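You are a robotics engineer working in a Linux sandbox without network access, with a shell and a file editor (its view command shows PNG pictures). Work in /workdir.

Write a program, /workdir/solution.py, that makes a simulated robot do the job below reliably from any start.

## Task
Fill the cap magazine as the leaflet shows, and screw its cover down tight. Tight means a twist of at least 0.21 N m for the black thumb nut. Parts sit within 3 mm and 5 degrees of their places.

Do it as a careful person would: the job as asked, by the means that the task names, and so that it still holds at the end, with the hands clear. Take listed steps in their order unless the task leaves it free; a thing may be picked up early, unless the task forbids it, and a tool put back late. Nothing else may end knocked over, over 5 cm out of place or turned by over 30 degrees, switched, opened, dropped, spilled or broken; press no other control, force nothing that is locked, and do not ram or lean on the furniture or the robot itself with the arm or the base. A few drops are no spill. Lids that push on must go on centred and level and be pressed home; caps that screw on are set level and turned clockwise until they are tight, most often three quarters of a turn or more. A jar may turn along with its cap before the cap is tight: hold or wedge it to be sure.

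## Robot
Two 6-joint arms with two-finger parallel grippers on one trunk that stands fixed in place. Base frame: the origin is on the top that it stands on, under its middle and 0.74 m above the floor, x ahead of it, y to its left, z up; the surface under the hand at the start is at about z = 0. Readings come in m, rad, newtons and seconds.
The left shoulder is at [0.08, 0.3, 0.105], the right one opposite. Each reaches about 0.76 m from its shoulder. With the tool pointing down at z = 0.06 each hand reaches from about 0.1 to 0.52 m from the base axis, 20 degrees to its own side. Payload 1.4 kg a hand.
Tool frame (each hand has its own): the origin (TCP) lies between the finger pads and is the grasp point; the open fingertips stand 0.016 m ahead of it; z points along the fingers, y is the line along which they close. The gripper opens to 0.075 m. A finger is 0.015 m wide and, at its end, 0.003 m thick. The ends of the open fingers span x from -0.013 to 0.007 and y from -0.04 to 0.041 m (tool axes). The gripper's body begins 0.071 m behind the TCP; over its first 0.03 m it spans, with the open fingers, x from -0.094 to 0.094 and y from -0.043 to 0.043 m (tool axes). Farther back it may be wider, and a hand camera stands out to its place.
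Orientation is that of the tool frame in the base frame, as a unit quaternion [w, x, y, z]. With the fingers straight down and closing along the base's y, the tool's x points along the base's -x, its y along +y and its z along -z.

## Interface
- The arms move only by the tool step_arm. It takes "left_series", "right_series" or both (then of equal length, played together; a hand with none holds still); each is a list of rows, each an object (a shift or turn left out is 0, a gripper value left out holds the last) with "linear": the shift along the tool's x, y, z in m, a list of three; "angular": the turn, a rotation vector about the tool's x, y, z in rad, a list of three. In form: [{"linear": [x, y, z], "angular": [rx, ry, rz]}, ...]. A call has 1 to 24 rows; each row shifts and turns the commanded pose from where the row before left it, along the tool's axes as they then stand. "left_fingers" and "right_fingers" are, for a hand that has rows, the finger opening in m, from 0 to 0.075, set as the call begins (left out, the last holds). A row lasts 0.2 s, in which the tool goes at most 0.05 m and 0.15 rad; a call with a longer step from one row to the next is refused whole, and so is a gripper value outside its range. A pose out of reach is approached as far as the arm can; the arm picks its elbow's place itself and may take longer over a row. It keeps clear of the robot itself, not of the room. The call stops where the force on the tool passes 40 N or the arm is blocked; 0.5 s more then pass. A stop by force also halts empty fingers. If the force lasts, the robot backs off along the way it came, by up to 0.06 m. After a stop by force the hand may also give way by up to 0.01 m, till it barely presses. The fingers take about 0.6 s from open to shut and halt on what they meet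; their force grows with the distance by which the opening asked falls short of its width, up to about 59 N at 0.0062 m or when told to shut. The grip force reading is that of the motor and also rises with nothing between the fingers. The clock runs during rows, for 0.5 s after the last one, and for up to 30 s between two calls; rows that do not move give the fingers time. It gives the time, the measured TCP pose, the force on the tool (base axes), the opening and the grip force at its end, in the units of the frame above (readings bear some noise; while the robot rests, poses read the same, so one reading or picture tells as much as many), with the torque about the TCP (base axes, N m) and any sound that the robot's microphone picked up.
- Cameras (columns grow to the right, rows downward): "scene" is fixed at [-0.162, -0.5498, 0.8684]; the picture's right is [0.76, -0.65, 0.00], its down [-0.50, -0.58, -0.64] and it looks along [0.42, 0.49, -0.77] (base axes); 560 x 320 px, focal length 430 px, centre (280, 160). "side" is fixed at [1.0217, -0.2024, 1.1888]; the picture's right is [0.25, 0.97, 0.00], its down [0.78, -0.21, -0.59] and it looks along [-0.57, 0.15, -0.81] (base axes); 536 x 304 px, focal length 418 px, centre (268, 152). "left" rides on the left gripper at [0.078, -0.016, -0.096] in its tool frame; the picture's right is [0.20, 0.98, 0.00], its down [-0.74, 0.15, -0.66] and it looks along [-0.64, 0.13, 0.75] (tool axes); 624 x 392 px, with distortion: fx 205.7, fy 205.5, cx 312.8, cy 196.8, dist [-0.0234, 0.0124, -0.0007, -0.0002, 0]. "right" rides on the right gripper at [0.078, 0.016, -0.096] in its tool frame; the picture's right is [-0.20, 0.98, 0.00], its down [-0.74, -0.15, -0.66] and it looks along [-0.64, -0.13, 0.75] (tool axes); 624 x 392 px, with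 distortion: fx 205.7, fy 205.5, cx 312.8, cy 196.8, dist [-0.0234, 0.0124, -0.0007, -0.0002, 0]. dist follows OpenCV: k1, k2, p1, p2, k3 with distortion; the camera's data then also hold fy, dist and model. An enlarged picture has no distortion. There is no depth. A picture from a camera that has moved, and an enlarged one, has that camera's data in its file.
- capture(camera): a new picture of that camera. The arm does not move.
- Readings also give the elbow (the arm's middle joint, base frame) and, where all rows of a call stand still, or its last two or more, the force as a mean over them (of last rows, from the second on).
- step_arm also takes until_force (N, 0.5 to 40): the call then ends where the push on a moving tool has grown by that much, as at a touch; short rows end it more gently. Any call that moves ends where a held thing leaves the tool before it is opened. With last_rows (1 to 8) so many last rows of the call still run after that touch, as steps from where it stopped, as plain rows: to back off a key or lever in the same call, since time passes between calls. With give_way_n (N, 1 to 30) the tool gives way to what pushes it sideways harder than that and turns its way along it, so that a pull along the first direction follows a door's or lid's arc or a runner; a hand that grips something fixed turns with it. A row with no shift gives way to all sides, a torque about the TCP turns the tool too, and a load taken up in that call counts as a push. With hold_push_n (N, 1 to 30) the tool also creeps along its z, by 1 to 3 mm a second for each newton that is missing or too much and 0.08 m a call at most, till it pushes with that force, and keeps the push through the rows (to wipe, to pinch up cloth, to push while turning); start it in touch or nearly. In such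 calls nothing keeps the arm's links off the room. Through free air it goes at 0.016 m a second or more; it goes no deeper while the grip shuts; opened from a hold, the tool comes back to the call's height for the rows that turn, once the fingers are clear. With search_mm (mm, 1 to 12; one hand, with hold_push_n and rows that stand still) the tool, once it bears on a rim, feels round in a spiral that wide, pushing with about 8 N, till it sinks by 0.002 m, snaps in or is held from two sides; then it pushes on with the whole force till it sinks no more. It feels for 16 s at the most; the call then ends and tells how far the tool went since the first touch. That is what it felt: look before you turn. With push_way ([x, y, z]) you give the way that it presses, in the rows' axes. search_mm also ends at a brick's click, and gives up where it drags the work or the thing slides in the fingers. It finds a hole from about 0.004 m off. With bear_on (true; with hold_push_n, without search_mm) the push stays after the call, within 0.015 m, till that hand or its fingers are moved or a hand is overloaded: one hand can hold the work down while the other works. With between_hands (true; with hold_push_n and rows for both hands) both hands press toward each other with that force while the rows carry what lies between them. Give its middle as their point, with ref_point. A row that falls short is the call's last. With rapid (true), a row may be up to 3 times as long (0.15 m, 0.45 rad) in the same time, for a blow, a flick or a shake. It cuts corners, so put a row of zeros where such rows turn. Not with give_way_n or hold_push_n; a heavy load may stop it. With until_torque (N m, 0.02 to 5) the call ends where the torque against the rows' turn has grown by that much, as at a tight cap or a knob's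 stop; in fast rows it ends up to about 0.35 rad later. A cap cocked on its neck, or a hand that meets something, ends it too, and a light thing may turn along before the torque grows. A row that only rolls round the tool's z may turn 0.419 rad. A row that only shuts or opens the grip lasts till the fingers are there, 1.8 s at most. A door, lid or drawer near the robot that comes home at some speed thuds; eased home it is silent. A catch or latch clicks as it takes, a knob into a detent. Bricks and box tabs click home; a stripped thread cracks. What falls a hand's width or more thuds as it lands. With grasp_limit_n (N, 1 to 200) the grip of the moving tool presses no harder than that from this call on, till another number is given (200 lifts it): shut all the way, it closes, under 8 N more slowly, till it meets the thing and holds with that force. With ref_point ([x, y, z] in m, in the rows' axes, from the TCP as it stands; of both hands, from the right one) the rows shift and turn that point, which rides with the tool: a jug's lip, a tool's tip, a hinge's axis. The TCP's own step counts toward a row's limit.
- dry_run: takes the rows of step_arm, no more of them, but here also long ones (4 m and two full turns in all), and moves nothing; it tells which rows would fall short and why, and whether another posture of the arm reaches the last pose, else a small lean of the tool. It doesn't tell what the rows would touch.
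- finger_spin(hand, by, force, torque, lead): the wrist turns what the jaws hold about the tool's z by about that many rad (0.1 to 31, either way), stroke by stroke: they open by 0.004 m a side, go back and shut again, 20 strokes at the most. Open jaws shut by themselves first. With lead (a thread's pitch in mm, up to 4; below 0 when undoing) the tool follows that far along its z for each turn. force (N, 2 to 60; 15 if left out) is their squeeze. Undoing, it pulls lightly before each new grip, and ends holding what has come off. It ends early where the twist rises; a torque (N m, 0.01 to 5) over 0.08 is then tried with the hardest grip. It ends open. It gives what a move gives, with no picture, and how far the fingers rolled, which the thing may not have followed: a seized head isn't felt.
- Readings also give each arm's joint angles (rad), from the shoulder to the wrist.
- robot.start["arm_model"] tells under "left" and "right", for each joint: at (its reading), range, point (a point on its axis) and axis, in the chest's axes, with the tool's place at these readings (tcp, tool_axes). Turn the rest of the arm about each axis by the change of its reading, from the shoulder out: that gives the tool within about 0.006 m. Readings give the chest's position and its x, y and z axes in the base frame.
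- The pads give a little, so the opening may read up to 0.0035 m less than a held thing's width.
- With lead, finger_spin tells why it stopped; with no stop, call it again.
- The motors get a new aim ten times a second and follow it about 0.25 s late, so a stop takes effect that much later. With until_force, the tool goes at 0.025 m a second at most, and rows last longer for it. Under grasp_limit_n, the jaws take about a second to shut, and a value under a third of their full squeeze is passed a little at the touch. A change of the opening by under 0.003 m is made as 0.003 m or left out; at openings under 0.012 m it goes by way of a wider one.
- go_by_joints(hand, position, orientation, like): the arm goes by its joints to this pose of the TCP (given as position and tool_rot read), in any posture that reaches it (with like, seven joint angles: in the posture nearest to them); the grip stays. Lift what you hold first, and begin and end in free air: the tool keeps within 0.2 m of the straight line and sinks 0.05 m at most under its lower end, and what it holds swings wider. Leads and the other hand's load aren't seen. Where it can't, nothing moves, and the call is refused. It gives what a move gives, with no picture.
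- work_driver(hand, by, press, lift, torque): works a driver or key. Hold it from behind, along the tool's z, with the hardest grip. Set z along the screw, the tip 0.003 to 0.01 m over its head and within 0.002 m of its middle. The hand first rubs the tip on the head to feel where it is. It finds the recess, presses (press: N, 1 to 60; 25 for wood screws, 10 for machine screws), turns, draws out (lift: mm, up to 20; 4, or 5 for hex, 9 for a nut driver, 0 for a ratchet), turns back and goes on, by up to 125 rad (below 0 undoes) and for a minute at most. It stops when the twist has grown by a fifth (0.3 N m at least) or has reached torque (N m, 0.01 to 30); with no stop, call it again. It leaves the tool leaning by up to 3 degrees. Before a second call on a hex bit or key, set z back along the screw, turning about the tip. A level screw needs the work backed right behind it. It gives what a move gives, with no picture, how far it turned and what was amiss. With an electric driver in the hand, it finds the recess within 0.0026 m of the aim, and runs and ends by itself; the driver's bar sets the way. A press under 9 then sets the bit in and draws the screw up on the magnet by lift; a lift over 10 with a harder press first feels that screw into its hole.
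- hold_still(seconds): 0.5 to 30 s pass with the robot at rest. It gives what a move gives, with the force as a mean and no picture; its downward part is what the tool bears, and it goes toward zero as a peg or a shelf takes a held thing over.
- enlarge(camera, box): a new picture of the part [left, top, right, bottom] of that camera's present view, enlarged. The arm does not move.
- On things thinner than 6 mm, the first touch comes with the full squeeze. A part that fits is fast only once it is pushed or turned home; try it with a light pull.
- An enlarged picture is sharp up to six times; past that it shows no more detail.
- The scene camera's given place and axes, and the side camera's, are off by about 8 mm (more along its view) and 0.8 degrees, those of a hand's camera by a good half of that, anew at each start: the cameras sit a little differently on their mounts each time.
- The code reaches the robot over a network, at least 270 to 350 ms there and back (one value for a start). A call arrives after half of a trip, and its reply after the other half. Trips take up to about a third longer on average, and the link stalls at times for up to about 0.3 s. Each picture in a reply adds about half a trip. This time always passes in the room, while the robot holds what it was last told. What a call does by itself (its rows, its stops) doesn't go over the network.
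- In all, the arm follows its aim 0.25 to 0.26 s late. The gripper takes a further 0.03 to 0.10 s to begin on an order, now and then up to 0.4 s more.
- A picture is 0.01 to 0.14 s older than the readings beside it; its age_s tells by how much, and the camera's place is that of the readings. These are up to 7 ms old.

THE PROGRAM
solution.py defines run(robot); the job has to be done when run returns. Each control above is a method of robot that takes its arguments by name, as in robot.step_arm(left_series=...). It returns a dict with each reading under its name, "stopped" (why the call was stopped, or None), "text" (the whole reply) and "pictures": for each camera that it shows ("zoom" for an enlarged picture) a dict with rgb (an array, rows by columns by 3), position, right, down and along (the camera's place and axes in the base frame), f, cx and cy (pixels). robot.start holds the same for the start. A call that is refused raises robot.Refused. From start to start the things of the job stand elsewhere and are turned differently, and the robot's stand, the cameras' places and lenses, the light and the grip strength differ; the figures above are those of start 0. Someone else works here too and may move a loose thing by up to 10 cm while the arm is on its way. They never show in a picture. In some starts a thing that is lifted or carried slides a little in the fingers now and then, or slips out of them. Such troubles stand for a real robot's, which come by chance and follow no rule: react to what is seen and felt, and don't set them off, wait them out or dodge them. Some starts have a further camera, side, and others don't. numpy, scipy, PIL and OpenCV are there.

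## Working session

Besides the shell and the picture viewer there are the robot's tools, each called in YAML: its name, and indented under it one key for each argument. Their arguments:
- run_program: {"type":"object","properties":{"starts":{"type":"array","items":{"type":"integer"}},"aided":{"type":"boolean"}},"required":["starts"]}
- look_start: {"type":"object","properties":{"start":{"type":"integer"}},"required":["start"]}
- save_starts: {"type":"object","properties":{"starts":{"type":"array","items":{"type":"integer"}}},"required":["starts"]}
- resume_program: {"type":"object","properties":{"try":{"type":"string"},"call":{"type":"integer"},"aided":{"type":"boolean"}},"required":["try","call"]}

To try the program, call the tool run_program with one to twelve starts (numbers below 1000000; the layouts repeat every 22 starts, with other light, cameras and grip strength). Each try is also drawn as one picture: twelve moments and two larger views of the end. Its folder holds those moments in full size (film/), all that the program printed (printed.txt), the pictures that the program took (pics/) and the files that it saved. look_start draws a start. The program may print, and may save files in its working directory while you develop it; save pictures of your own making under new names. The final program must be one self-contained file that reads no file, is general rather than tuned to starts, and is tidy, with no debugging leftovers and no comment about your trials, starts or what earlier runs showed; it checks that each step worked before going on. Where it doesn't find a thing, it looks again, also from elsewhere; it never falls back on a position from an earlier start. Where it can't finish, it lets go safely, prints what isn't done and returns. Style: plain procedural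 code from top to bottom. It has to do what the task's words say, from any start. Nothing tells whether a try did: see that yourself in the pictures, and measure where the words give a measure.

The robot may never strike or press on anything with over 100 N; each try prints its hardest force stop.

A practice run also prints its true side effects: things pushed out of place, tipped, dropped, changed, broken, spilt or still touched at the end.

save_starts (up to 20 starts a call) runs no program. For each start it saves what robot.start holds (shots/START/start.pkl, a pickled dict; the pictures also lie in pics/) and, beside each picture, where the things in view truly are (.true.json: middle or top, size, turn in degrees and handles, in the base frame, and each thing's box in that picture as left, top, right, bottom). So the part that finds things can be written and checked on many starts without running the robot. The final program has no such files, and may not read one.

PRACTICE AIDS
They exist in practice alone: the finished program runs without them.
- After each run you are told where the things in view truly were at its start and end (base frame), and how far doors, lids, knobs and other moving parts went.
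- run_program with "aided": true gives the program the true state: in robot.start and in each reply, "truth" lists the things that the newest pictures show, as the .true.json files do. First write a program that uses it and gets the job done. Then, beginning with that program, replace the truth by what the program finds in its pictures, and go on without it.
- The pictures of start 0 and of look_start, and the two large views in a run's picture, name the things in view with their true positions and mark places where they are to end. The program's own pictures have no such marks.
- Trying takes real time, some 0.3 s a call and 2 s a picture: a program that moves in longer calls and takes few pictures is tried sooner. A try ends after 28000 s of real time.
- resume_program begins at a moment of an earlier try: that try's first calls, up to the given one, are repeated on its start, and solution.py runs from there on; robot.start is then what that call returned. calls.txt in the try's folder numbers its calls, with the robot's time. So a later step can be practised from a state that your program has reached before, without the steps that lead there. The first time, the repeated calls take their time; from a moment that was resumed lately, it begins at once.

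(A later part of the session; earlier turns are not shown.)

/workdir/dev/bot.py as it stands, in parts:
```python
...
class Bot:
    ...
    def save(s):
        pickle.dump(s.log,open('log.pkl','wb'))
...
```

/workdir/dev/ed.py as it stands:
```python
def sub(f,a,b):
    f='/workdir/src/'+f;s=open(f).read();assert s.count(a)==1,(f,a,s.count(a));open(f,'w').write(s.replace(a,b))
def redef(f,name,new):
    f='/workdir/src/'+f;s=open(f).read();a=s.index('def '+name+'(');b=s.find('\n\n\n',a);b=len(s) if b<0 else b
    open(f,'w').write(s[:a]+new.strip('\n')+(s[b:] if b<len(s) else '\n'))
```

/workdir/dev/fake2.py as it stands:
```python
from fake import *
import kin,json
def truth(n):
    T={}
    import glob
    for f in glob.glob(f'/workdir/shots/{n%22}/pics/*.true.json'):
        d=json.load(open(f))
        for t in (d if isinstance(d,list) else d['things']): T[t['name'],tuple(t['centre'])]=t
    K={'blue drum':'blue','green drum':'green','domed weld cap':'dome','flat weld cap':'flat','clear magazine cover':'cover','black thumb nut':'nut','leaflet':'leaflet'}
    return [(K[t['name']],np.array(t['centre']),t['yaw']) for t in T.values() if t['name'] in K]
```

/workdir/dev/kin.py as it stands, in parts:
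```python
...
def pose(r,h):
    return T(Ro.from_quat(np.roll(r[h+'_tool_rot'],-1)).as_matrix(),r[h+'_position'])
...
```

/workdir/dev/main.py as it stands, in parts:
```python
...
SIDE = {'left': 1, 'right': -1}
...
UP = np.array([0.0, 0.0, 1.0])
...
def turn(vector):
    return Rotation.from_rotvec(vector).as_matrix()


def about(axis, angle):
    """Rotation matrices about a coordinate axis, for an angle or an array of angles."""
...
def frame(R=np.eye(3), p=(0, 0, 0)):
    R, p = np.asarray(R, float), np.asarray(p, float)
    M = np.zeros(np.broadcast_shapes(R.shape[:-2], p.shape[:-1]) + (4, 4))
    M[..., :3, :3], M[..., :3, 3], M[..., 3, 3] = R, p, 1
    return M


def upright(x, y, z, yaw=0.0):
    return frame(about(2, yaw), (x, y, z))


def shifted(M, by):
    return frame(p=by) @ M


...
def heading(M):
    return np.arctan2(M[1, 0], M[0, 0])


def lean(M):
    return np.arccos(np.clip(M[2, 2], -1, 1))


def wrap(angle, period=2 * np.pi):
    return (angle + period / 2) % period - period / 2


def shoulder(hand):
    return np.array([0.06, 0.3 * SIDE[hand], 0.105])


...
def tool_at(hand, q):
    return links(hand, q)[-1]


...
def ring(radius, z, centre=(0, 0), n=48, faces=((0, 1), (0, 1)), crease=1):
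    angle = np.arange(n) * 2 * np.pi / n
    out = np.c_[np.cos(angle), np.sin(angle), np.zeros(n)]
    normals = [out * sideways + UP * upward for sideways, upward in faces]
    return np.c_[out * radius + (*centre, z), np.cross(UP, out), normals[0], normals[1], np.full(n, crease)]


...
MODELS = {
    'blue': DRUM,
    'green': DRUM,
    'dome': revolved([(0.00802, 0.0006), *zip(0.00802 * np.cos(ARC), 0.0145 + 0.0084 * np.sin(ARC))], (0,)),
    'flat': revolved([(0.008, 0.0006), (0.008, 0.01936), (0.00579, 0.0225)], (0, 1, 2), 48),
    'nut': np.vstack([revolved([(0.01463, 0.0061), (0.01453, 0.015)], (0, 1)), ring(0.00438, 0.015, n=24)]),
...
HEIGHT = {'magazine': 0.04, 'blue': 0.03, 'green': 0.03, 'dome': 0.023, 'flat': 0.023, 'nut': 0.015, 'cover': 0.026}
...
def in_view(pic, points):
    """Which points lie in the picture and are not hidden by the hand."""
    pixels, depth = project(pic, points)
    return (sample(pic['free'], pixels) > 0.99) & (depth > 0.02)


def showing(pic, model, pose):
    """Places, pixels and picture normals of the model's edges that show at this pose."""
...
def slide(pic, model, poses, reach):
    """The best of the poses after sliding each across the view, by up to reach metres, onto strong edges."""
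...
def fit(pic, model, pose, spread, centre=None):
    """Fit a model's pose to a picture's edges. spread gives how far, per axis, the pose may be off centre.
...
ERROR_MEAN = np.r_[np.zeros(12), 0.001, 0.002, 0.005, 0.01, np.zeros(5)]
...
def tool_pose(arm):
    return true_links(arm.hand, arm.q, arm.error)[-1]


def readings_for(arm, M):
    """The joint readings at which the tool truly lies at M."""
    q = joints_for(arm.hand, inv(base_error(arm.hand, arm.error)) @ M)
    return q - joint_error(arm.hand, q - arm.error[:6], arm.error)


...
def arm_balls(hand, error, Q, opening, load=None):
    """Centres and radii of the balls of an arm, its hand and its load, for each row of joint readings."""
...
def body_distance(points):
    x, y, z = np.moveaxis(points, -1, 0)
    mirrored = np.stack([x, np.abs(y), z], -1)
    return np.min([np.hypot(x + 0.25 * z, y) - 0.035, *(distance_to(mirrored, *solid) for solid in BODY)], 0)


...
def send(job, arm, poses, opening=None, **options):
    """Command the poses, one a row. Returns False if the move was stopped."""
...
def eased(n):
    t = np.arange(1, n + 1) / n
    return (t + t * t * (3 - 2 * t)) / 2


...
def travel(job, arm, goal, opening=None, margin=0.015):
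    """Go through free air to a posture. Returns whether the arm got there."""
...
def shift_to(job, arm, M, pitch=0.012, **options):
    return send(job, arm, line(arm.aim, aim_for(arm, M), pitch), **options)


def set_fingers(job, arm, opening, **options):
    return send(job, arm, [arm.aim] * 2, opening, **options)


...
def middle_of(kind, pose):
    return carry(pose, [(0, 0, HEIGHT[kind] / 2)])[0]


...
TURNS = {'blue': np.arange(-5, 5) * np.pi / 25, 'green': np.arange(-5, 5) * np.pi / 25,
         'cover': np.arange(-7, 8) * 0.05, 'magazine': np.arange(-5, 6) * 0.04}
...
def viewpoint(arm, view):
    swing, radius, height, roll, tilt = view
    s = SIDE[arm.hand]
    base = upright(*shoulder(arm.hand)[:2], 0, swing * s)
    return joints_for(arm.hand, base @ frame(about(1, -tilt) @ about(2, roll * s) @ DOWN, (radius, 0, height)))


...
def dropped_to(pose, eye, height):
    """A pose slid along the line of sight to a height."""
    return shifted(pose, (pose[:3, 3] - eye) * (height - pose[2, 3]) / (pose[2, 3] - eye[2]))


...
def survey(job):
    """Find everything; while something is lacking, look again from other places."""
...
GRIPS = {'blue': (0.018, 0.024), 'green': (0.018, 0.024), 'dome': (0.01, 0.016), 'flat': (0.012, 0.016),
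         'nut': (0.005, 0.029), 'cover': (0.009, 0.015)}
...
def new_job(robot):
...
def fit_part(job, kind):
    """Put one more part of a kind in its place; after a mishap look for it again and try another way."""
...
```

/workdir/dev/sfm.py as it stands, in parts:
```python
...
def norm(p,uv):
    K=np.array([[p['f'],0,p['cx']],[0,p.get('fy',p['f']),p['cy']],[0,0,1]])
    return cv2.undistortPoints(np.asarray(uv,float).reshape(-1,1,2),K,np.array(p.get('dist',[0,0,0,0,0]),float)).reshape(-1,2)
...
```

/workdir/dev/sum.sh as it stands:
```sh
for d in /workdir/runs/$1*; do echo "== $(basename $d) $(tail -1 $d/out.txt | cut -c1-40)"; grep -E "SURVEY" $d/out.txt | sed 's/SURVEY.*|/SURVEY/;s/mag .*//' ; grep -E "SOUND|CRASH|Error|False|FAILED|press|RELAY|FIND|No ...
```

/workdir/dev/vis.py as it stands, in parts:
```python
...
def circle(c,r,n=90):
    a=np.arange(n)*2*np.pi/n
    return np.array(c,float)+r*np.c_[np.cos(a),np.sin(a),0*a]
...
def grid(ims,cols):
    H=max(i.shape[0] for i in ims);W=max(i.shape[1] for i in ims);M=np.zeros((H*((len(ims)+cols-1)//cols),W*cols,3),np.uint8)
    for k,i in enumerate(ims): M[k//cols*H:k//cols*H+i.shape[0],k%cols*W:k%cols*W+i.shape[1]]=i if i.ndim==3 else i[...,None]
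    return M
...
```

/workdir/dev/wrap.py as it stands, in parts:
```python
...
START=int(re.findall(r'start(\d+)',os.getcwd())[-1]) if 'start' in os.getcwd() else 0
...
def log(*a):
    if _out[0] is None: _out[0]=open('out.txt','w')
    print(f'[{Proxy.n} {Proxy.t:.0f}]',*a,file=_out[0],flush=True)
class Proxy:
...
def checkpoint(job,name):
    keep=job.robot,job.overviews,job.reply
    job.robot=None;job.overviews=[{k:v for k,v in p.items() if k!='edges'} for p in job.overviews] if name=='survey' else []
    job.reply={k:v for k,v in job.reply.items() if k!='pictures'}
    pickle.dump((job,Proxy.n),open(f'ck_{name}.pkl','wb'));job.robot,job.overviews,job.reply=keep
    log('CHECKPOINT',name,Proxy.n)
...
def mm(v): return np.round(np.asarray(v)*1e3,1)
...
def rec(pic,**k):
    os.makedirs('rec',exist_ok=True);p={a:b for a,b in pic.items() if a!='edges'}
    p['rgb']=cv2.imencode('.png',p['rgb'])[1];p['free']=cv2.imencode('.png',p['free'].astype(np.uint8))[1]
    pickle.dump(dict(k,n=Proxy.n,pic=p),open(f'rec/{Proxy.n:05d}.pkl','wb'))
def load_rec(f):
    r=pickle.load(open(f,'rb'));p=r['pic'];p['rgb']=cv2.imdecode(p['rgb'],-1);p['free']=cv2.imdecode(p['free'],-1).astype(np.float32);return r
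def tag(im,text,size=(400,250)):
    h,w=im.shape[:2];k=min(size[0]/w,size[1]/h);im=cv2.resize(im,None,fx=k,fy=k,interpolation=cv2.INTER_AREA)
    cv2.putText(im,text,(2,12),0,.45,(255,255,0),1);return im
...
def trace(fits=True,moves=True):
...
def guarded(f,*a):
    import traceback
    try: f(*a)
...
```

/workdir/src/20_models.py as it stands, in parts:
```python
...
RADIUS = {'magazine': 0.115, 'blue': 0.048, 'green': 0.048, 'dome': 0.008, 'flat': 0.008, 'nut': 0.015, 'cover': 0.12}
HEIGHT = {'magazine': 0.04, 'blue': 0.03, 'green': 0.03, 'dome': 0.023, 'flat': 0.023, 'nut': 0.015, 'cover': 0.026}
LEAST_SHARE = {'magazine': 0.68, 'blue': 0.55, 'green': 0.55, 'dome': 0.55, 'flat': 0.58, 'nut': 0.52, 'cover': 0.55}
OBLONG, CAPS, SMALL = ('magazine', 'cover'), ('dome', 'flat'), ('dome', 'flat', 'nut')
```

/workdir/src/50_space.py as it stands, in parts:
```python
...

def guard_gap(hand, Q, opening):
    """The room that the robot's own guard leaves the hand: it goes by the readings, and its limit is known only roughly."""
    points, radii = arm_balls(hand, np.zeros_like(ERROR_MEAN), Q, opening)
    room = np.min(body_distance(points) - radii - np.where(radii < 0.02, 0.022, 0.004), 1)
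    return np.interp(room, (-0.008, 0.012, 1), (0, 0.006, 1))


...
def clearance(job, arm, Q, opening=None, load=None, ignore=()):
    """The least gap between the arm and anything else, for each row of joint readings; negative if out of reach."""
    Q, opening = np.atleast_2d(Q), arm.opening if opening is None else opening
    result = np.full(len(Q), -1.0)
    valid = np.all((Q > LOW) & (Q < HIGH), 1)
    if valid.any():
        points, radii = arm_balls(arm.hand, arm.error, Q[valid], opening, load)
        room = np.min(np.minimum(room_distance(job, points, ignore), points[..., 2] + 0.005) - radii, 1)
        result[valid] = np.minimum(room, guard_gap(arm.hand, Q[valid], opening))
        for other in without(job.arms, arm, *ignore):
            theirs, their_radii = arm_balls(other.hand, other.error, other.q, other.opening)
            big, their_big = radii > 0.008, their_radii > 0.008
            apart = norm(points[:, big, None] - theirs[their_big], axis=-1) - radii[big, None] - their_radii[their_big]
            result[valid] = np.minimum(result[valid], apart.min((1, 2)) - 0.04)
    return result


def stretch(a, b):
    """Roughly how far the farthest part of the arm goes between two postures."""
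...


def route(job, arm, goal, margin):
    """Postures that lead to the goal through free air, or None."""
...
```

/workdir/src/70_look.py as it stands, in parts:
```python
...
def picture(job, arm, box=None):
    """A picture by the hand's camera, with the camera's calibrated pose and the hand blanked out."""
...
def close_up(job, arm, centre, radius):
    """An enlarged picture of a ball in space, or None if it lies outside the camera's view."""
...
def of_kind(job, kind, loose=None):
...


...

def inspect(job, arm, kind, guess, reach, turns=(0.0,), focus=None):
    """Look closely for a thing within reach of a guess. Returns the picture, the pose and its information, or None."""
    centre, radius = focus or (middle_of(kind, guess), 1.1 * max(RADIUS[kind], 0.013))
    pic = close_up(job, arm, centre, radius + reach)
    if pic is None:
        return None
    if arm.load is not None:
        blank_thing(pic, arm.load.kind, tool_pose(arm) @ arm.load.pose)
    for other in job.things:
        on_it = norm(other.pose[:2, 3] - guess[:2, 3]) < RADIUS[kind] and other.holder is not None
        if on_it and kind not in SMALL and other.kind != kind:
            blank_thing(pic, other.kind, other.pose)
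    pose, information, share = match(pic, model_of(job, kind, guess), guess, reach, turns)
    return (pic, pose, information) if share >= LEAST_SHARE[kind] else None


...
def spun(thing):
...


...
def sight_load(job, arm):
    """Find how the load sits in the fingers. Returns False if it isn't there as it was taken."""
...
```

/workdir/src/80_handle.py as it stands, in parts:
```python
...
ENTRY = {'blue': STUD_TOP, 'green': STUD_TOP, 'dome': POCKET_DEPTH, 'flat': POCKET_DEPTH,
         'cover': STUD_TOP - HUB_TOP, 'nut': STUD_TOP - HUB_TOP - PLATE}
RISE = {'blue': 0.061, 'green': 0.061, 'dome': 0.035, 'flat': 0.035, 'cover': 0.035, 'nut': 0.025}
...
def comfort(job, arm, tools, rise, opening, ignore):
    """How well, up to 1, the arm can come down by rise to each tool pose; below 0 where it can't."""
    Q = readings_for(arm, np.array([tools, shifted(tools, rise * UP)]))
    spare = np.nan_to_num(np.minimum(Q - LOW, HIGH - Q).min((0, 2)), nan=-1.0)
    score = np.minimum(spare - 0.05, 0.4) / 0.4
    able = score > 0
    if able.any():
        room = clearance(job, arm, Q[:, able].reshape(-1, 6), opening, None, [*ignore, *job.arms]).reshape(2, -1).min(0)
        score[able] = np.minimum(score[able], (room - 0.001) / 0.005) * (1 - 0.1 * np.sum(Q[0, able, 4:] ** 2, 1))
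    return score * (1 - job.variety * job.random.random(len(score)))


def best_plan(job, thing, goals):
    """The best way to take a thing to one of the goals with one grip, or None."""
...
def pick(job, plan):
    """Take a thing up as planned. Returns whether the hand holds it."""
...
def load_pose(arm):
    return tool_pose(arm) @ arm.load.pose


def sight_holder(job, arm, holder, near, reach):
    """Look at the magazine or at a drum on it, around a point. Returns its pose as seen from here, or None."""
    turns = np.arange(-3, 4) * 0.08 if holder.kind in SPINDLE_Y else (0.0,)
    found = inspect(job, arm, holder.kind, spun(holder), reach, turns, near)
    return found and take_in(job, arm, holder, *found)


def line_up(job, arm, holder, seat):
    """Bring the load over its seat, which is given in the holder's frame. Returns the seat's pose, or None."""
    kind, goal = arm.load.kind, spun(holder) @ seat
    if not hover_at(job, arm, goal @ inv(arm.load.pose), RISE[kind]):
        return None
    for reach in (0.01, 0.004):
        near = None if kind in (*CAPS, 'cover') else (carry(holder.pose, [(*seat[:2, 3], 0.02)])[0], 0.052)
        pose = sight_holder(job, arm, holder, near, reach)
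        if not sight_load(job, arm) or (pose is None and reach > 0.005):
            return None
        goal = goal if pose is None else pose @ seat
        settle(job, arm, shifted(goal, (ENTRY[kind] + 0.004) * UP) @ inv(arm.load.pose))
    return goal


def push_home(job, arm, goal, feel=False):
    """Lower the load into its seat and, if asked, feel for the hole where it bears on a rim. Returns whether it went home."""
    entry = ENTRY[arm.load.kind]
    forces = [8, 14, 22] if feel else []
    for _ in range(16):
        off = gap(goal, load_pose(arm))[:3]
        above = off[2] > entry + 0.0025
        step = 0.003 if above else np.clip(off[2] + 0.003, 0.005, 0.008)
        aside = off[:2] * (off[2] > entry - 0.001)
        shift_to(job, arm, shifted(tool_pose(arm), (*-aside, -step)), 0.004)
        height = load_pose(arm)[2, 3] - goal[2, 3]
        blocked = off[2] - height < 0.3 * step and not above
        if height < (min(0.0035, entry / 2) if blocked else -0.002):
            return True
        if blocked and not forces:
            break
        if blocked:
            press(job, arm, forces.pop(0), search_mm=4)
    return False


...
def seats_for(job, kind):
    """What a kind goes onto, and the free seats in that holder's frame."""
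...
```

```bash
cd /workdir && grep -h REACH runs/027*/out.txt | sed 's/out of reach, approached as far as the arm can//' | cut -c1-120; cat > /tmp/c.py <<'E'
import sys;sys.path.insert(0,'/workdir/dev')
from wrap import *
import glob
for s,n in[(18,533),(18,540),(7,907),(7,913),(21,487),(7,434)]:
    f=max(f for f in glob.glob(f'/workdir/runs/027_start{s}/rec/*.pkl') if int(f[-9:-4])<=n);r=load_rec(f);q=r['pic']['q'];h=r['pic']['hand']
    o=.045 if r['kind']=='nut' else .032
    P,R=arm_balls(h,np.zeros(21),q[None],o);d=body_distance(P[0])-R-np.where(R<.02,.022,.004)
    print(s,f[-9:],r['what'],h,q,mm(d.min()),d.argmin(),P[0,d.argmin()],'tcp',tool_at(h,q)[:3,3])
import re
for kind in('dome','flat','nut','blue','cover'):
    dz=[]
    for f in glob.glob('/workdir/runs/02[2-7]*/out.txt'):
        L=open(f).read().split('\n')
        for a,b in zip(L,L[1:]):
            m=re.search(rf'load {kind} ok=True share [\d.]+ p \[(.*?)\] up \[(.*?)\]',a);k=re.search(r'pick \w+ True open \S+ \w+ \S+ (\d+)',b)
            if m and k:
                p=np.array(m[1].split(),float);u=np.array(m[2].split(),float);dz.append(((np.array([0,0,15.5])-p)@u)-1e3*GRIPS[kind][0]-6*np.sin(np.radians(int(k[1]))))
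    print(kind,len(dz),np.percentile(dz,[0,3,10,50,90,97,100]).round(1))
E
OMP_NUM_THREADS=1 python3 /tmp/c.py;  f(){ awk -v a=$2 -v b=$3 '{n=substr($1,2)+0} n>=a && n<=b' runs/$1/out.txt | sed 's/np.float64//g;s/array//g;s/  */ /g'| cut -c1-${4:-150}; }; f 027_start1 386 397; sed -n '388,398p' runs/027_start1/calls.txt | cut -c1-200
```

```text
[1032 1478] REACH right hand  row 2 (row 2: the arm would meet the robot's body; short by 0.004 m and 0.0 rad)
[1040 1487] REACH right hand  row 2 (row 2: the arm would meet the robot's body; short by 0.008 m and 0.0 rad)
[1046 1494] REACH right hand  row 2 (row 2: the arm would meet the robot's body; short by 0.003 m and 0.0 rad)
[534 625] REACH right hand  row 1 (row 1: the arm would meet the robot's body; short by 0.007 m and 0.0 rad)
[541 636] REACH right hand  row 3 (row 3: the arm would meet the robot's body; short by 0.005 m and 0.0 rad)
[552 649] REACH right hand  row 1 (row 1: the arm would meet the robot's body; short by 0.003 m and 0.017 rad)
[906 1145] REACH right hand  row 2 (row 2: the arm would meet the robot's body; short by 0.009 m and 0.0 rad)
[908 1146] REACH right hand  row 1 (row 1: the arm would meet the robot's body; short by 0.004 m and 0.0 rad)
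[909 1148] REACH right hand  row 1 (row 1: the arm would meet the robot's body; short by 0.008 m and 0.0 rad)
[912 1152] REACH right hand  row 1 (row 1: the arm would meet the robot's body; short by 0.004 m and 0.0 rad)
[914 1153] REACH right hand  row 1 (row 1: the arm would meet the robot's body; short by 0.005 m and 0.0 rad)
18 00533.pkl match right [-0.121 -0.334  2.389  1.007  0.001 -0.084] 4.3 67 [ 0.132 -0.282  0.144] tcp [ 0.213 -0.315  0.051]
18 00540.pkl match right [-0.104 -0.498  2.491  0.929 -0.071 -0.282] 7.4 67 [ 0.128 -0.262  0.127] tcp [ 0.212 -0.315  0.047]
7 00907.pkl match right [-0.046 -0.465  2.5    1.177  0.02  -0.503] 6.2 55 [ 0.148 -0.31   0.131] tcp [ 0.153 -0.28   0.048]
7 00913.pkl match right [-0.05  -0.48   2.488  1.193  0.027 -0.503] 5.8 55 [ 0.147 -0.31   0.136] tcp [ 0.154 -0.279  0.053]
21 00482.pkl match right [-0.743 -0.582  2.525  1.132 -0.096 -0.636] 4.7 55 [ 0.117 -0.365  0.132] tcp [ 0.145 -0.364  0.048]
7 00430.pkl match left [ 0.45  -0.153  2.378  1.259 -0.045  0.246] 6.6 67 [0.132 0.281 0.173] tcp [0.149 0.323 0.053]
dome 88 [-5.8 -2.6 -2.3 -0.5  1.   1.8  2.6]
flat 81 [-2.4 -1.9 -1.6 -0.8  0.4  1.3  3.2]
nut 36 [-2.  -1.9 -1.8 -1.2  0.1  1.7  2.7]
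blue 20 [-2.2 -2.1 -1.6 -0.1  1.4  5.7  8.3]
cover 17 [-2.5 -2.4 -1.9 -0.7  0.6  1.3  2. ]
[387 422] match dome share 0.95 d [-2. 0.6 -1. -3.8 5.9 -6.3]
[390 426] match dome share 0.96 d [ 0.1 0.4 0.1 -2.3 -1.8 -4.5]
[397 434] load dome ok=True share 0.98 p [ 0.9 -0.1 21.3] up [-0.26 0.026 -0.965] open 14.1
[397 434] pick dome True open 14.1 left 0.75 16 [0.514 0.21 ]
388 424.4 s step_arm
389 425.5 s step_arm
390 425.9 s enlarge
391 427.6 s step_arm
392 428.7 s step_arm
393 430.0 s step_arm
394 431.0 s step_arm
395 432.5 s step_arm
396 434.1 s step_arm
397 434.5 s enlarge
398 437.5 s step_arm
```

```bash
cd /workdir && cat > /tmp/e.py <<'E'
import sys;sys.path.insert(0,'/workdir/dev')
from ed import *
redef('50_space.py','guard_gap','''
def guard_gap(hand, Q, opening):
    """Roughly the room that the robot's own guard leaves the hand; it goes by the readings, and is strict with the fingers."""
    points, radii = arm_balls(hand, np.zeros_like(ERROR_MEAN), Q, opening)
    return np.min(body_distance(points) - radii - np.where(radii < 0.02, 0.022, 0.004), 1)
''')
sub('50_space.py','guard_gap(arm.hand, Q[valid], opening))','guard_gap(arm.hand, Q[valid], opening) + 0.007)')
sub('80_handle.py','''        room = clearance(job, arm, Q[:, able].reshape(-1, 6), opening, None, [*ignore, *job.arms]).reshape(2, -1).min(0)
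        score[able] = np.minimum(score[able], (room - 0.001) / 0.005) * (1 - 0.1 * np.sum(Q[0, able, 4:] ** 2, 1))
''','''        both = Q[:, able].reshape(-1, 6)
        room = np.minimum((clearance(job, arm, both, opening, None, [*ignore, *job.arms]) - 0.001) / 0.005,
                          (guard_gap(arm.hand, both, opening) + 0.006) / 0.03)
        score[able] = np.minimum(score[able], room.reshape(2, -1).min(0)) * (1 - 0.1 * np.sum(Q[0, able, 4:] ** 2, 1))
''')
sub('80_handle.py','''        if height < (min(0.0035, entry / 2) if blocked else -0.002):''','''        if height < (inside if blocked else -0.002):''')
sub('80_handle.py','''    entry = ENTRY[arm.load.kind]
''','''    entry, inside = ENTRY[arm.load.kind], 0.006 if arm.load.kind in CAPS else 0.0035
''')
sub('80_handle.py','''        if not sight_load(job, arm) or (pose is None and reach > 0.005):''','''        if not sight_load(job, arm):''')
sub('20_models.py',"{'magazine': 0.68,","{'magazine': 0.68,")
sub('70_look.py','''def inspect(job, arm, kind, guess, reach, turns=(0.0,), focus=None):''','''def inspect(job, arm, kind, guess, reach, turns=(0.0,), focus=None, lenience=0.0):''')
sub('70_look.py','if share >= LEAST_SHARE[kind] else None','if share >= LEAST_SHARE[kind] - lenience else None')
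sub('80_handle.py','reach, turns, near)\n',"reach, turns, near, 0.1 * (holder.kind == 'magazine'))\n")
E
python3 /tmp/e.py && python3 dev/build.py && cat > solution.py <<'E'
import sys;sys.path.insert(0,'/workdir/dev')
import wrap;wrap.trace(moves=False,fits=False)
from wrap import *
K={'blue drum':'blue','green drum':'green','domed weld cap':'dome','flat weld cap':'flat','clear magazine cover':'cover','black thumb nut':'nut'}
def exp(robot):
    job=new_job(robot);main.survey(job);rng=np.random.default_rng(START)
    for k in('blue','green'): main.fit_part(job,k)
    order=['dome','flat','nut']*2+['dome','flat']*3+['cover']
    done=[]
    for kind in order:
        holder,seats=seats_for(job,kind);goals=spun(holder)@seats
        plan=next(filter(None,(best_plan(job,p,goals) for p in of_kind(job,kind,True))),None)
        if plan is None: continue
        arm=plan.arm
        if not main.pick(job,plan): continue
        corners=route(job,arm,readings_for(arm,shifted(plan.goal@plan.grip,RISE[kind]*UP)),0.015)
        if corners is not None:
            Q=np.vstack([a+np.outer(eased(int(stretch(a,b)/.03)+2),b-a) for a,b in zip(corners,corners[1:])]);poses=list(tool_at(arm.hand,Q))
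            c=int(rng.integers(1,len(poses)+1))
            send(job,arm,poses[:c])
        at=load_pose(arm)[:3,3];set_fingers(job,arm,0.07);arm.load=None
        robot.hold_still(seconds=2)
        x,y,_=at-shoulder(arm.hand);swing,radius=np.arctan2(y,x)*SIDE[arm.hand],np.hypot(x,y)
        shift_to(job,arm,shifted(tool_pose(arm),.03*UP))
        for i,(aside,back,roll) in enumerate(((0,0.08,0.4),(0.2,0.02,-0.6))):
            if not travel(job,arm,viewpoint(arm,(swing+aside,np.clip(radius-back,.17,.37),.15,roll,.15*(radius>.4))),0.0): continue
            n0=Proxy.n;rp=robot.capture(camera=arm.hand);T=rp['truth'];T=T if isinstance(T,list) else T['things']
            T=[t for t in T if K.get(t['name'])==kind]
            pic=picture(job,arm);rec(pic,what='over',kind=kind,truth=T,at=at,error=arm.error)
            T=[t for t in T if not any(norm(np.array(t['centre'][:2])-o.pose[:2,3])<.025 for o in of_kind(job,kind,True)) and not any(norm(np.array(t['centre'])-d)<.004 for d in done)]
            if not T: log('DROP',kind,at,'unseen');continue
            t=min(T,key=lambda t:norm(t['centre']-at));log('DROP',kind,at,'->',t['centre'],t.get('size'),t['yaw'])
            off=np.r_[np.median([o.pose[:2,3]-x[1][:2] for o in job.things for x in truth(START) if o.loose and x[0]==o.kind and norm(o.pose[:2,3]-x[1][:2])<.025] or [[0,0]],0),0]
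            p=close_up(job,arm,t['centre']+off,RADIUS[kind]+.025)
            if p is not None: rec(p,what='close',kind=kind,truth=t,off=off,error=arm.error)
        if T: done.append(np.array(t['centre']))
    checkpoint(job,'drops')
def run(robot): guarded(exp,Proxy(robot))
E
```

```text
(no output)
```

run_program:
  starts: [0,5,15,16]
  aided: true

```text
start 0: the program ran to its end; ended at 758 s after 633 calls; force stops 0; side effects: none; picture: runs/028_start0/film.png
truly, at the start (base frame, m): blue drum middle [0.191, 0.221, 0.015], turned 70.0 degrees; domed weld cap middle [0.518, 0.323, 0.011], turned 180.0 degrees; domed weld cap middle [0.525, 0.225, 0.011], turned -154.0 degrees; domed weld cap middle [0.198, 0.128, 0.011], turned 166.0 degrees; domed weld cap middle [0.361, 0.38, 0.011], turned -142.0 degrees; domed weld cap middle [0.528, 0.076, 0.011], turned -11.0 degrees; green drum middle [0.135, -0.068, 0.015], turned -99.0 degrees; flat weld cap middle [0.286, -0.199, 0.011], turned 97.0 degrees; flat weld cap middle [0.377, -0.412, 0.011], turned -137.0 degrees; flat weld cap middle [0.524, -0.354, 0.011], turned 76.0 degrees; flat weld cap middle [0.149, -0.183, 0.011], turned -4.0 degrees; clear magazine cover middle [0.443, 0.005, 0.013], turned -89.0 degrees; black thumb nut middle [0.237, -0.383, 0.008], turned 175.0 degrees; black thumb nut middle [0.291, -0.269, 0.008], turned 102.0 degrees; leaflet middle [0.654, -0.025, 0.133], turned -90.0 degrees
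truly, at the end (base frame, m): blue drum middle [0.3, 0.062, 0.045], turned 54.0 degrees; domed weld cap middle [0.486, 0.106, 0.008], turned -38.0 degrees; domed weld cap middle [0.451, 0.159, 0.008], turned -95.0 degrees; domed weld cap middle [0.201, 0.126, 0.011], turned 166.0 degrees; domed weld cap middle [0.354, 0.33, 0.008], turned -3.0 degrees; domed weld cap middle [0.211, -0.01, 0.011], turned -123.0 degrees; green drum middle [0.3, -0.062, 0.045], turned -162.0 degrees; flat weld cap middle [0.289, -0.17, 0.011], turned 104.0 degrees; flat weld cap middle [0.318, -0.16, 0.011], turned 121.0 degrees; flat weld cap middle [0.286, -0.092, 0.05], turned 73.0 degrees; flat weld cap middle [0.245, -0.239, 0.008], turned -8.0 degrees; flat weld cap middle [0.152, -0.181, 0.011], turned -2.0 degrees; clear magazine cover middle [0.39, 0.025, 0.036], turned -90.0 degrees; black thumb nut middle [0.25, -0.38, 0.008], turned 177.0 degrees; black thumb nut middle [0.314, -0.192, 0.008], turned 114.0 degrees; leaflet middle [0.654, -0.025, 0.133], turned -90.0 degrees

start 5: the program ran to its end; ended at 756 s after 613 calls; force stops 0; side effects: none; picture: runs/028_start5/film.png
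truly, at the start (base frame, m): blue drum middle [0.155, 0.172, 0.015], turned 111.0 degrees; domed weld cap middle [0.32, 0.255, 0.011], turned 124.0 degrees; domed weld cap middle [0.488, 0.44, 0.011], turned -106.0 degrees; domed weld cap middle [0.226, 0.31, 0.011], turned 158.0 degrees; domed weld cap middle [0.385, 0.47, 0.011], turned 137.0 degrees; domed weld cap middle [0.295, 0.446, 0.011], turned 85.0 degrees; green drum middle [0.123, -0.083, 0.015], turned -69.0 degrees; flat weld cap middle [0.145, 0.011, 0.011], turned 178.0 degrees; flat weld cap middle [0.192, -0.28, 0.011], turned -115.0 degrees; flat weld cap middle [0.515, -0.094, 0.011], turned -114.0 degrees; flat weld cap middle [0.297, -0.145, 0.011], turned -153.0 degrees; flat weld cap middle [0.496, -0.213, 0.011], turned 85.0 degrees; clear magazine cover middle [0.429, 0.09, 0.013], turned -88.0 degrees; black thumb nut middle [0.252, -0.24, 0.008], turned -53.0 degrees; black thumb nut middle [0.278, -0.084, 0.008], turned 97.0 degrees; leaflet middle [0.641, 0.127, 0.133], turned -91.0 degrees
truly, at the end (base frame, m): blue drum middle [0.3, 0.162, 0.045], turned 126.0 degrees; domed weld cap middle [0.292, 0.193, 0.05], turned 145.0 degrees; domed weld cap middle [0.332, 0.277, 0.007], turned 106.0 degrees; domed weld cap middle [0.445, 0.216, 0.008], turned 92.0 degrees; domed weld cap middle [0.327, 0.139, 0.05], turned 32.0 degrees; domed weld cap middle [0.339, 0.179, 0.055], turned 29.0 degrees; green drum middle [0.3, 0.038, 0.045], turned -17.0 degrees; flat weld cap middle [0.187, 0.022, 0.008], turned 103.0 degrees; flat weld cap middle [0.204, -0.269, 0.011], turned -111.0 degrees; flat weld cap middle [0.314, 0.003, 0.055], turned -88.0 degrees; flat weld cap middle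 [0.235, -0.1, 0.008], turned -103.0 degrees; flat weld cap middle [0.441, -0.117, 0.021], turned 101.0 degrees; clear magazine cover middle [0.425, 0.061, 0.013], turned -92.0 degrees; black thumb nut middle [0.325, -0.112, 0.008], turned -33.0 degrees; black thumb nut middle [0.278, -0.081, 0.008], turned 100.0 degrees; leaflet middle [0.641, 0.127, 0.133], turned -91.0 degrees
truly, parts that move: gate bolt slides from 0 (shut) to 50 (open) mm: 0 at the start, 0 to 0 on the way, 0 at the end

start 15: the program ran to its end; ended at 737 s after 612 calls; force stops 0; side effects: none; picture: runs/028_start15/film.png
truly, at the start (base frame, m): blue drum middle [0.184, 0.413, 0.015], turned 114.0 degrees; domed weld cap middle [0.199, 0.174, 0.011], turned 126.0 degrees; domed weld cap middle [0.317, 0.303, 0.011], turned -158.0 degrees; domed weld cap middle [0.213, 0.267, 0.011], turned 68.0 degrees; domed weld cap middle [0.277, 0.344, 0.011], turned 175.0 degrees; domed weld cap middle [0.453, 0.239, 0.011], turned -60.0 degrees; green drum middle [0.141, 0.013, 0.015], turned -130.0 degrees; flat weld cap middle [0.538, -0.213, 0.011], turned 103.0 degrees; flat weld cap middle [0.499, -0.222, 0.011], turned 178.0 degrees; flat weld cap middle [0.202, -0.192, 0.011], turned -153.0 degrees; flat weld cap middle [0.239, -0.314, 0.011], turned 74.0 degrees; flat weld cap middle [0.347, -0.276, 0.011], turned -117.0 degrees; clear magazine cover middle [0.45, 0.1, 0.013], turned -90.0 degrees; black thumb nut middle [0.311, -0.152, 0.008], turned -93.0 degrees; black thumb nut middle [0.312, -0.068, 0.008], turned -165.0 degrees; leaflet middle [0.634, 0.086, 0.133], turned -95.0 degrees
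truly, at the end (base frame, m):

start 16: the program ran to its end; ended at 688 s after 579 calls; force stops 0; side effects: none; picture: runs/028_start16/film.png
truly, at the start (base frame, m): blue drum middle [0.234, 0.363, 0.015], turned -161.0 degrees; domed weld cap middle [0.33, 0.275, 0.011], turned -109.0 degrees; domed weld cap middle [0.504, 0.407, 0.011], turned -119.0 degrees; domed weld cap middle [0.131, 0.168, 0.011], turned -114.0 degrees; domed weld cap middle [0.182, 0.139, 0.011], turned -102.0 degrees; green drum middle [0.139, -0.056, 0.015], turned 143.0 degrees; flat weld cap middle [0.438, -0.04, 0.011], turned -156.0 degrees; flat weld cap middle [0.297, -0.272, 0.011], turned -126.0 degrees; flat weld cap middle [0.266, -0.225, 0.011], turned -24.0 degrees; flat weld cap middle [0.501, -0.079, 0.011], turned -40.0 degrees; flat weld cap middle [0.368, 0.09, 0.011], turned 84.0 degrees; clear magazine cover middle [0.448, 0.103, 0.013], turned -92.0 degrees; black thumb nut middle [0.524, -0.219, 0.008], turned 115.0 degrees; black thumb nut middle [0.28, -0.342, 0.008], turned 66.0 degrees; leaflet middle [0.647, 0.11, 0.133], turned -85.0 degrees
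truly, at the end (base frame, m): blue drum middle [0.3, 0.162, 0.045], turned 126.0 degrees; domed weld cap middle [0.41, 0.247, 0.008], turned -27.0 degrees; domed weld cap middle [0.196, 0.247, 0.007], turned 87.0 degrees; domed weld cap middle [0.496, 0.394, 0.011], turned -119.0 degrees; domed weld cap middle [0.117, 0.124, 0.008], turned 168.0 degrees; domed weld cap middle [0.228, 0.17, 0.008], turned 14.0 degrees; green drum middle [0.3, 0.038, 0.045], turned -162.0 degrees; flat weld cap middle [0.177, -0.165, 0.008], turned 141.0 degrees; flat weld cap middle [0.299, -0.27, 0.011], turned -121.0 degrees; flat weld cap middle [0.305, -0.088, 0.011], turned -5.0 degrees; flat weld cap middle [0.364, -0.045, 0.008], turned -82.0 degrees; flat weld cap middle [0.368, 0.09, 0.011], turned 84.0 degrees; clear magazine cover middle [0.387, 0.111, 0.038], turned -86.0 degrees; black thumb nut middle [0.327, 0.018, 0.046], turned 150.0 degrees; black thumb nut middle [0.332, -0.308, 0.008], turned 154.0 degrees; leaflet middle [0.647, 0.11, 0.133], turned -85.0 degrees
```

```bash
cd /workdir && python3 - <<'E'
import glob,re
for f in sorted(glob.glob('runs/028*/out.txt')):
    out={}
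    for l in open(f):
        if 'CRASH' in l: print(l)
        m=re.search(r'DROP (\w+) \[(.*?)\] (?:-> \[(.*?)\]|unseen)',l)
        if m:
            a=[float(x) for x in m[2].split()];k=(m[1],m[2])
            if m[3]: b=[float(x) for x in m[3].split(',')];out[k]=f"{m[1][0]} {a[2]*1e3:.0f}->{b[2]*1e3:.0f} d{1e3*((a[0]-b[0])**2+(a[1]-b[1])**2)**.5:.0f}"
            else: out.setdefault(k,f'{m[1][0]} {a[2]*1e3:.0f} ?')
    print(f[9:16],' | '.join(out.values()))
E
cat > /tmp/c.py <<'E'
import sys;sys.path.insert(0,'/workdir/dev')
from wrap import *
import glob
ims=[];seen=set()
for f in sorted(glob.glob('/workdir/runs/028*/rec/*.pkl')):
    r=pickle.load(open(f,'rb'))
    if r['what']!='close': continue
    t=r['truth'];k=tuple(np.round(t['centre'],2))
    if k in seen or (t['centre'][2] in(.011,) ) or (r['kind']=='nut' and t['centre'][2]==.008 and len(ims)%2): continue
    seen.add(k);r=load_rec(f);ims.append(tag(r['pic']['rgb'],f"{f.split('/')[-3][9:]}/{r['n']} {r['kind']} {t['centre'][2]}",(220,170)))
print(len(ims));vis.save(vis.grid(ims[:35],7),'/tmp/m.png')
E
OMP_NUM_THREADS=1 python3 /tmp/c.py
```

```text
start0/ d 96->11 d101 | f 71->8 d109 | n 70->8 d11 | d 43->8 d34 | f 43->11 d15 | n 37->8 d9 | d 31->11 d8 | f 38->11 d13 | d 32->8 d24 | f 61->11 d42 | d 64->15 d9 | f 71->50 d21 | c 87->36 d6
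start15 d 71->50 d12 | f 63->8 d38 | n 82->8 d76 | d 68->55 d9 | f 54->8 d65 | n 93->8 d65 | d 38->11 d8 | f 29 ? | d 52 ? | f 58 ? | d 68 ? | f 44 ? | c 91 ?
start16 d 64->7 d77 | f 67->11 d5 | n 81->46 d9 | d 47->8 d14 | f 62->8 d220 | n 39->8 d32 | d 57->8 d28 | f 41->8 d71 | d 26->11 d13 | d 91->8 d19 | c 96->38 d28
start5/ d 67->50 d18 | f 69->55 d9 | n 37->8 d7 | d 68->55 d7 | f 57->8 d14 | n 87->8 d12 | d 82->8 d68 | f 46->8 d63 | d 71->50 d8 | f 40->11 d15 | d 58->7 d125 | f 45->21 d9 | c 97->13 d10
29
```

View /tmp/m.png

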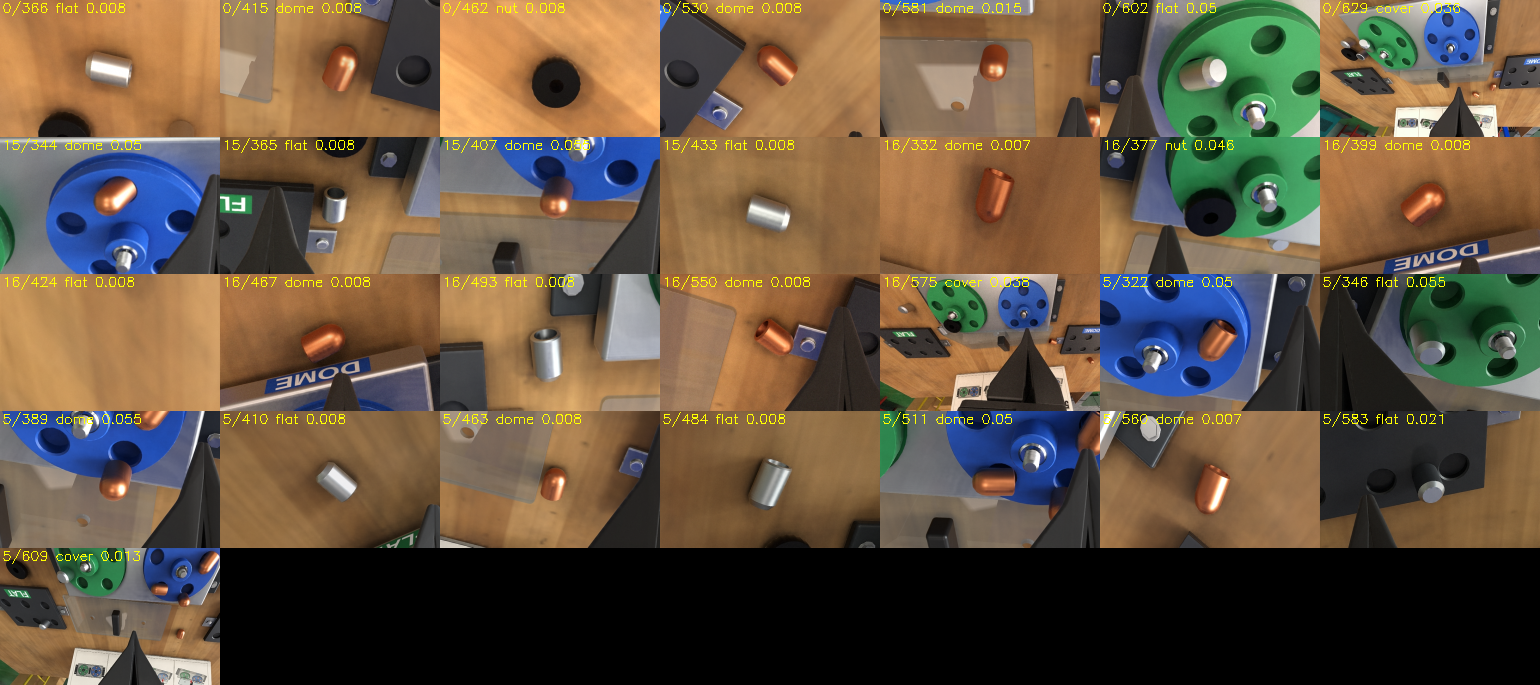

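```bash
cd /workdir && tail -n +1 runs/028_start15/out.txt | grep -A6 "DROP dome \[0.2.*0.038\]" | tail -8 | cut -c1-160; grep -c . runs/028_start15/out.txt; cat > /tmp/fallen.py <<'E'
import sys;sys.path.insert(0,'/workdir/dev')
from wrap import *
import glob
HOLLOW=ring(0.0062,0.0006,n=32,faces=((0,-1),(0,-1)))
for k in CAPS: MODELS[k]=np.vstack([MODELS[k],HOLLOW])
def tumbles(kind, yaw):
    around=np.arange(16)*np.pi/8
    if kind in CAPS: return [about(2,[0.])]+[about(2,around)@about(1,a) for a in (0.5,1.0,np.pi/2)]
    leans=[turn(a*np.c_[np.cos(around[::2]),np.sin(around[::2]),np.zeros(8)]) for a in (0.2,0.4)]
    yaws=about(2,yaw+TURNS.get(kind,np.zeros(1))[::2])
    return [yaws]+[(L[:,None]@yaws).reshape(-1,3,3) for L in leans]
def match_fallen(pic,kind,blob):
    eye,model=pic['pose'][:3,3],MODELS[kind];foot=frame(p=-HEIGHT[kind]/2*UP)
    starts=[slide(pic,model,frame(R,dropped_to(blob,eye,z)[:3,3])@foot,0.012) for z in (0.01,0.03,0.052,0.07) for R in tumbles(kind,heading(blob))]
    res=[fit(pic,model,s,[.02,.02,.02,.3,.3,.3]) for s in starts]
    res.sort(key=lambda r:-r[2])
    if kind in CAPS:
        flip=frame(about(0,np.pi),HEIGHT[kind]*UP)
        res+=[fit(pic,model,s,[.02,.02,.02,.3,.3,.3]) for r in res[:2] for s in (r[0],r[0]@flip)]
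    return max(res,key=lambda r:r[2]),res
if __name__=='__main__':
  ims=[];rng=np.random.default_rng(0)
  for f in sorted(glob.glob('/workdir/runs/028*/rec/*.pkl')):
    r=pickle.load(open(f,'rb'))
    if r['what']!='close' or r['kind'] not in sys.argv[1:]: continue
    r=load_rec(f);t=r['truth'];c=np.array(t['centre'])+r['off'];kind=r['kind'];pic=r['pic']
    if not in_view(pic,c[None])[0]: continue
    t0=time.time();(pose,info,share),res=match_fallen(pic,kind,upright(*(c+rng.normal(0,.002,3)),np.radians(t['yaw'])+np.pi/2 if kind=='cover' else 0))
    e=middle_of(kind,pose)-c;name=f"{f.split('/')[-3][9:]}/{r['n']}"
    rival=max([x[2] for x in res if x[0][:3,2]@pose[:3,2]<.9],default=0)
    print(f"{name} {kind[0]} z{t['centre'][2]*1e3:.0f} s{share:.2f}/{rival:.2f} lean {np.degrees(lean(pose)):.0f} dz {e[2]*1e3:.0f} xy {norm(e[:2])*1e3:.0f}",end=' | ')
    im=pic['rgb'].copy()
    for u,v in showing(pic,MODELS[kind],pose)[1]: cv2.circle(im,(int(round(u)),int(round(v))),1,(255,0,255),-1)
    if share<.8 or norm(e)>.008 or kind=='cover': ims.append(tag(im,f'{name} {share:.2f} {np.degrees(lean(pose)):.0f}',(300,220)))
  print(time.time()-t0);vis.save(vis.grid(ims[:20],5),'/tmp/m.png')
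E
OMP_NUM_THREADS=1 timeout 550 python3 /tmp/fallen.py dome flat nut cover
```

```text
[480 536] DROP dome [0.207 0.175 0.038] -> [0.212, 0.169, 0.011] [0.016, 0.016, 0.023] 133.0
[484 540] DROP dome [0.207 0.175 0.038] -> [0.212, 0.169, 0.011] [0.016, 0.016, 0.023] 133.0
[488 550]   match flat share 0.95 d [0.1 0.3 0.2 3.7 0.8 8.5]
[493 555]   match flat share 0.97 d [ 0.   0.8  0.5 -1.1 -0.4  5.3]
[500 563]   load flat ok=True share 0.97 p [ 2.8 -0.2 26.1] up [-0.276  0.008 -0.961] open 14.5
[500 563] pick flat True open 14.5 right 0.75 16 [ 0.501 -0.213]
[507 573] DROP flat [ 0.494 -0.201  0.029] unseen
[510 577] DROP flat [ 0.494 -0.201  0.029] unseen
113
0/340 d z11 s1.00/0.75 lean 2 dz -0 xy 1 | 0/344 d z11 s1.00/0.75 lean 2 dz -1 xy 2 | 0/366 f z8 s0.79/0.69 lean 90 dz 7 xy 5 | 0/370 f z8 s0.48/0.40 lean 94 dz 83 xy 3 | 0/388 n z8 s0.75/0.61 lean 0 dz -1 xy 1 | 0/392 n z8 s0.85/0.00 lean 1 dz 3 xy 2 | 0/415 d z8 s1.00/0.68 lean 90 dz 2 xy 7 | 0/419 d z8 s0.96/0.64 lean 92 dz 1 xy 7 | 0/436 f z11 s0.89/0.67 lean 0 dz 1 xy 2 | 0/440 f z11 s0.90/0.57 lean 1 dz 2 xy 2 | 0/462 n z8 s0.75/0.67 lean 1 dz -2 xy 6 | 0/466 n z8 s0.75/0.00 lean 1 dz 4 xy 4 | 0/483 d z11 s1.00/0.93 lean 2 dz -2 xy 2 | 0/487 d z11 s1.00/0.88 lean 1 dz -2 xy 3 | 0/508 f z11 s0.92/0.71 lean 0 dz 6 xy 6 | 0/512 f z11 s0.90/0.69 lean 0 dz 2 xy 8 | 0/530 d z8 s0.99/0.71 lean 86 dz 2 xy 6 | 0/534 d z8 s0.96/0.78 lean 68 dz -0 xy 4 | 0/555 f z11 s0.73/0.72 lean 0 dz 3 xy 5 | 0/559 f z11 s0.66/0.62 lean 0 dz 2 xy 5 | 0/581 d z15 s1.00/0.94 lean 0 dz -1 xy 1 | 0/602 f z50 s0.97/0.52 lean 51 dz 1 xy 5 | 0/606 f z50 s0.97/0.47 lean 52 dz 1 xy 6 | 0/629 c z36 s0.82/0.39 lean 29 dz -0 xy 13 | 0/633 c z36 s0.59/0.23 lean 29 dz -16 xy 19 | 15/344 d z50 s0.78/0.61 lean 31 dz 2 xy 7 | 15/348 d z50 s0.91/0.65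 lean 32 dz 2 xy 6 | 15/365 f z8 s0.83/0.71 lean 90 dz 1 xy 3 | 15/369 f z8 s0.80/0.67 lean 90 dz 2 xy 2 | 15/407 d z55 s0.97/0.79 lean 2 dz -1 xy 6 | 15/411 d z55 s0.98/0.84 lean 1 dz -0 xy 6 | 15/433 f z8 s0.94/0.65 lean 90 dz 1 xy 4 | 15/437 f z8 s0.40/0.38 lean 59 dz -1 xy 4 | 15/461 n z8 s0.79/0.00 lean 0 dz -1 xy 7 | 15/465 n z8 s0.70/0.00 lean 0 dz -4 xy 8 | 15/481 d z11 s1.00/0.86 lean 0 dz -0 xy 3 | 15/485 d z11 s1.00/0.93 lean 0 dz -1 xy 5 | 16/332 d z7 s0.94/0.70 lean 73 dz 2 xy 7 | 16/336 d z7 s0.96/0.73 lean 87 dz 1 xy 7 | 16/353 f z11 s0.82/0.50 lean 1 dz 11 xy 7 | 16/357 f z11 s0.88/0.66 lean 2 dz 6 xy 7 | 16/377 n z46 s0.83/0.41 lean 0 dz -1 xy 3 | 16/381 n z46 s0.93/0.00 lean 0 dz -0 xy 3 | 16/399 d z8 s0.94/0.56 lean 85 dz 4 xy 5 | 16/403 d z8 s0.93/0.73 lean 91 dz 2 xy 4 | 16/441 n z8 s0.74/0.00 lean 0 dz -7 xy 11 | 16/445 n z8 s0.74/0.61 lean 0 dz -7 xy 11 | 16/467 d z8 s0.94/0.78 lean 90 dz -0 xy 3 | 16/471 d z8 s1.00/0.56 lean 91 dz 2 xy 3 | 16/493 f z8 s0.77/0.58 lean 89 dz -0 xy 5 | 16/497 f z8 s0.61/0.61 lean 88 dz -0 xy 6 | 16/514 d z11 s1.00/0.83 lean 2 dz -0 xy 7 | 16/518 d z11 s1.00/0.73 lean 2 dz 0 xy 6 | 16/550 d z8 s0.91/0.65 lean 62 dz -1 xy 3 | 16/554 d z8 s0.99/0.78 lean 85 dz 1 xy 4 | 16/575 c z38 s0.67/0.38 lean 29 dz 1 xy 4 | 16/579 c z38 s0.79/0.47 lean 30 dz 0 xy 3 | 5/322 d z50 s0.84/0.72 lean 28 dz 6 xy 5 | 5/326 d z50 s0.92/0.62 lean 46 dz 1 xy 1 | 5/346 f z55 s0.97/0.56 lean 0 dz 1 xy 3 | 5/367 n z8 s0.76/0.55 lean 1 dz -3 xy 3 | 5/371 n z8 s0.81/0.22 lean 0 dz -3 xy 2 | 5/389 d z55 s1.00/0.83 lean 0 dz -0 xy 2 | 5/393 d z55 s0.96/0.75 lean 3 dz -2 xy 2 | 5/410 f z8 s0.64/0.61 lean 97 dz -4 xy 2 | 5/414 f z8 s0.79/0.69 lean 91 dz 3 xy 3 | 5/438 n z8 s0.81/0.57 lean 1 dz 0 xy 3 | 5/442 n z8 s0.84/0.60 lean 1 dz 6 xy 6 | 5/463 d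 z8 s0.92/0.60 lean 93 dz 2 xy 2 | 5/467 d z8 s1.00/0.68 lean 91 dz 1 xy 2 | 5/484 f z8 s0.73/0.53 lean 89 dz 1 xy 3 | 5/488 f z8 s0.58/0.47 lean 92 dz 3 xy 4 | 5/511 d z50 s0.80/0.79 lean 66 dz 2 xy 1 | 5/515 d z50 s0.87/0.67 lean 51 dz 2 xy 2 | 5/533 f z11 s0.89/0.68 lean 0 dz 1 xy 1 | 5/537 f z11 s0.82/0.61 lean 0 dz 1 xy 2 | 5/560 d z7 s0.97/0.73 lean 74 dz 1 xy 2 | 5/583 f z21 s0.89/0.44 lean 0 dz 1 xy 3 | 5/587 f z21 s0.85/0.53 lean 0 dz 1 xy 4 | 5/609 c z13 s0.82/0.46 lean 1 dz 0 xy 8 | 5/613 c z13 s0.86/0.00 lean 0 dz 1 xy 7 | 0.6599390506744385
```

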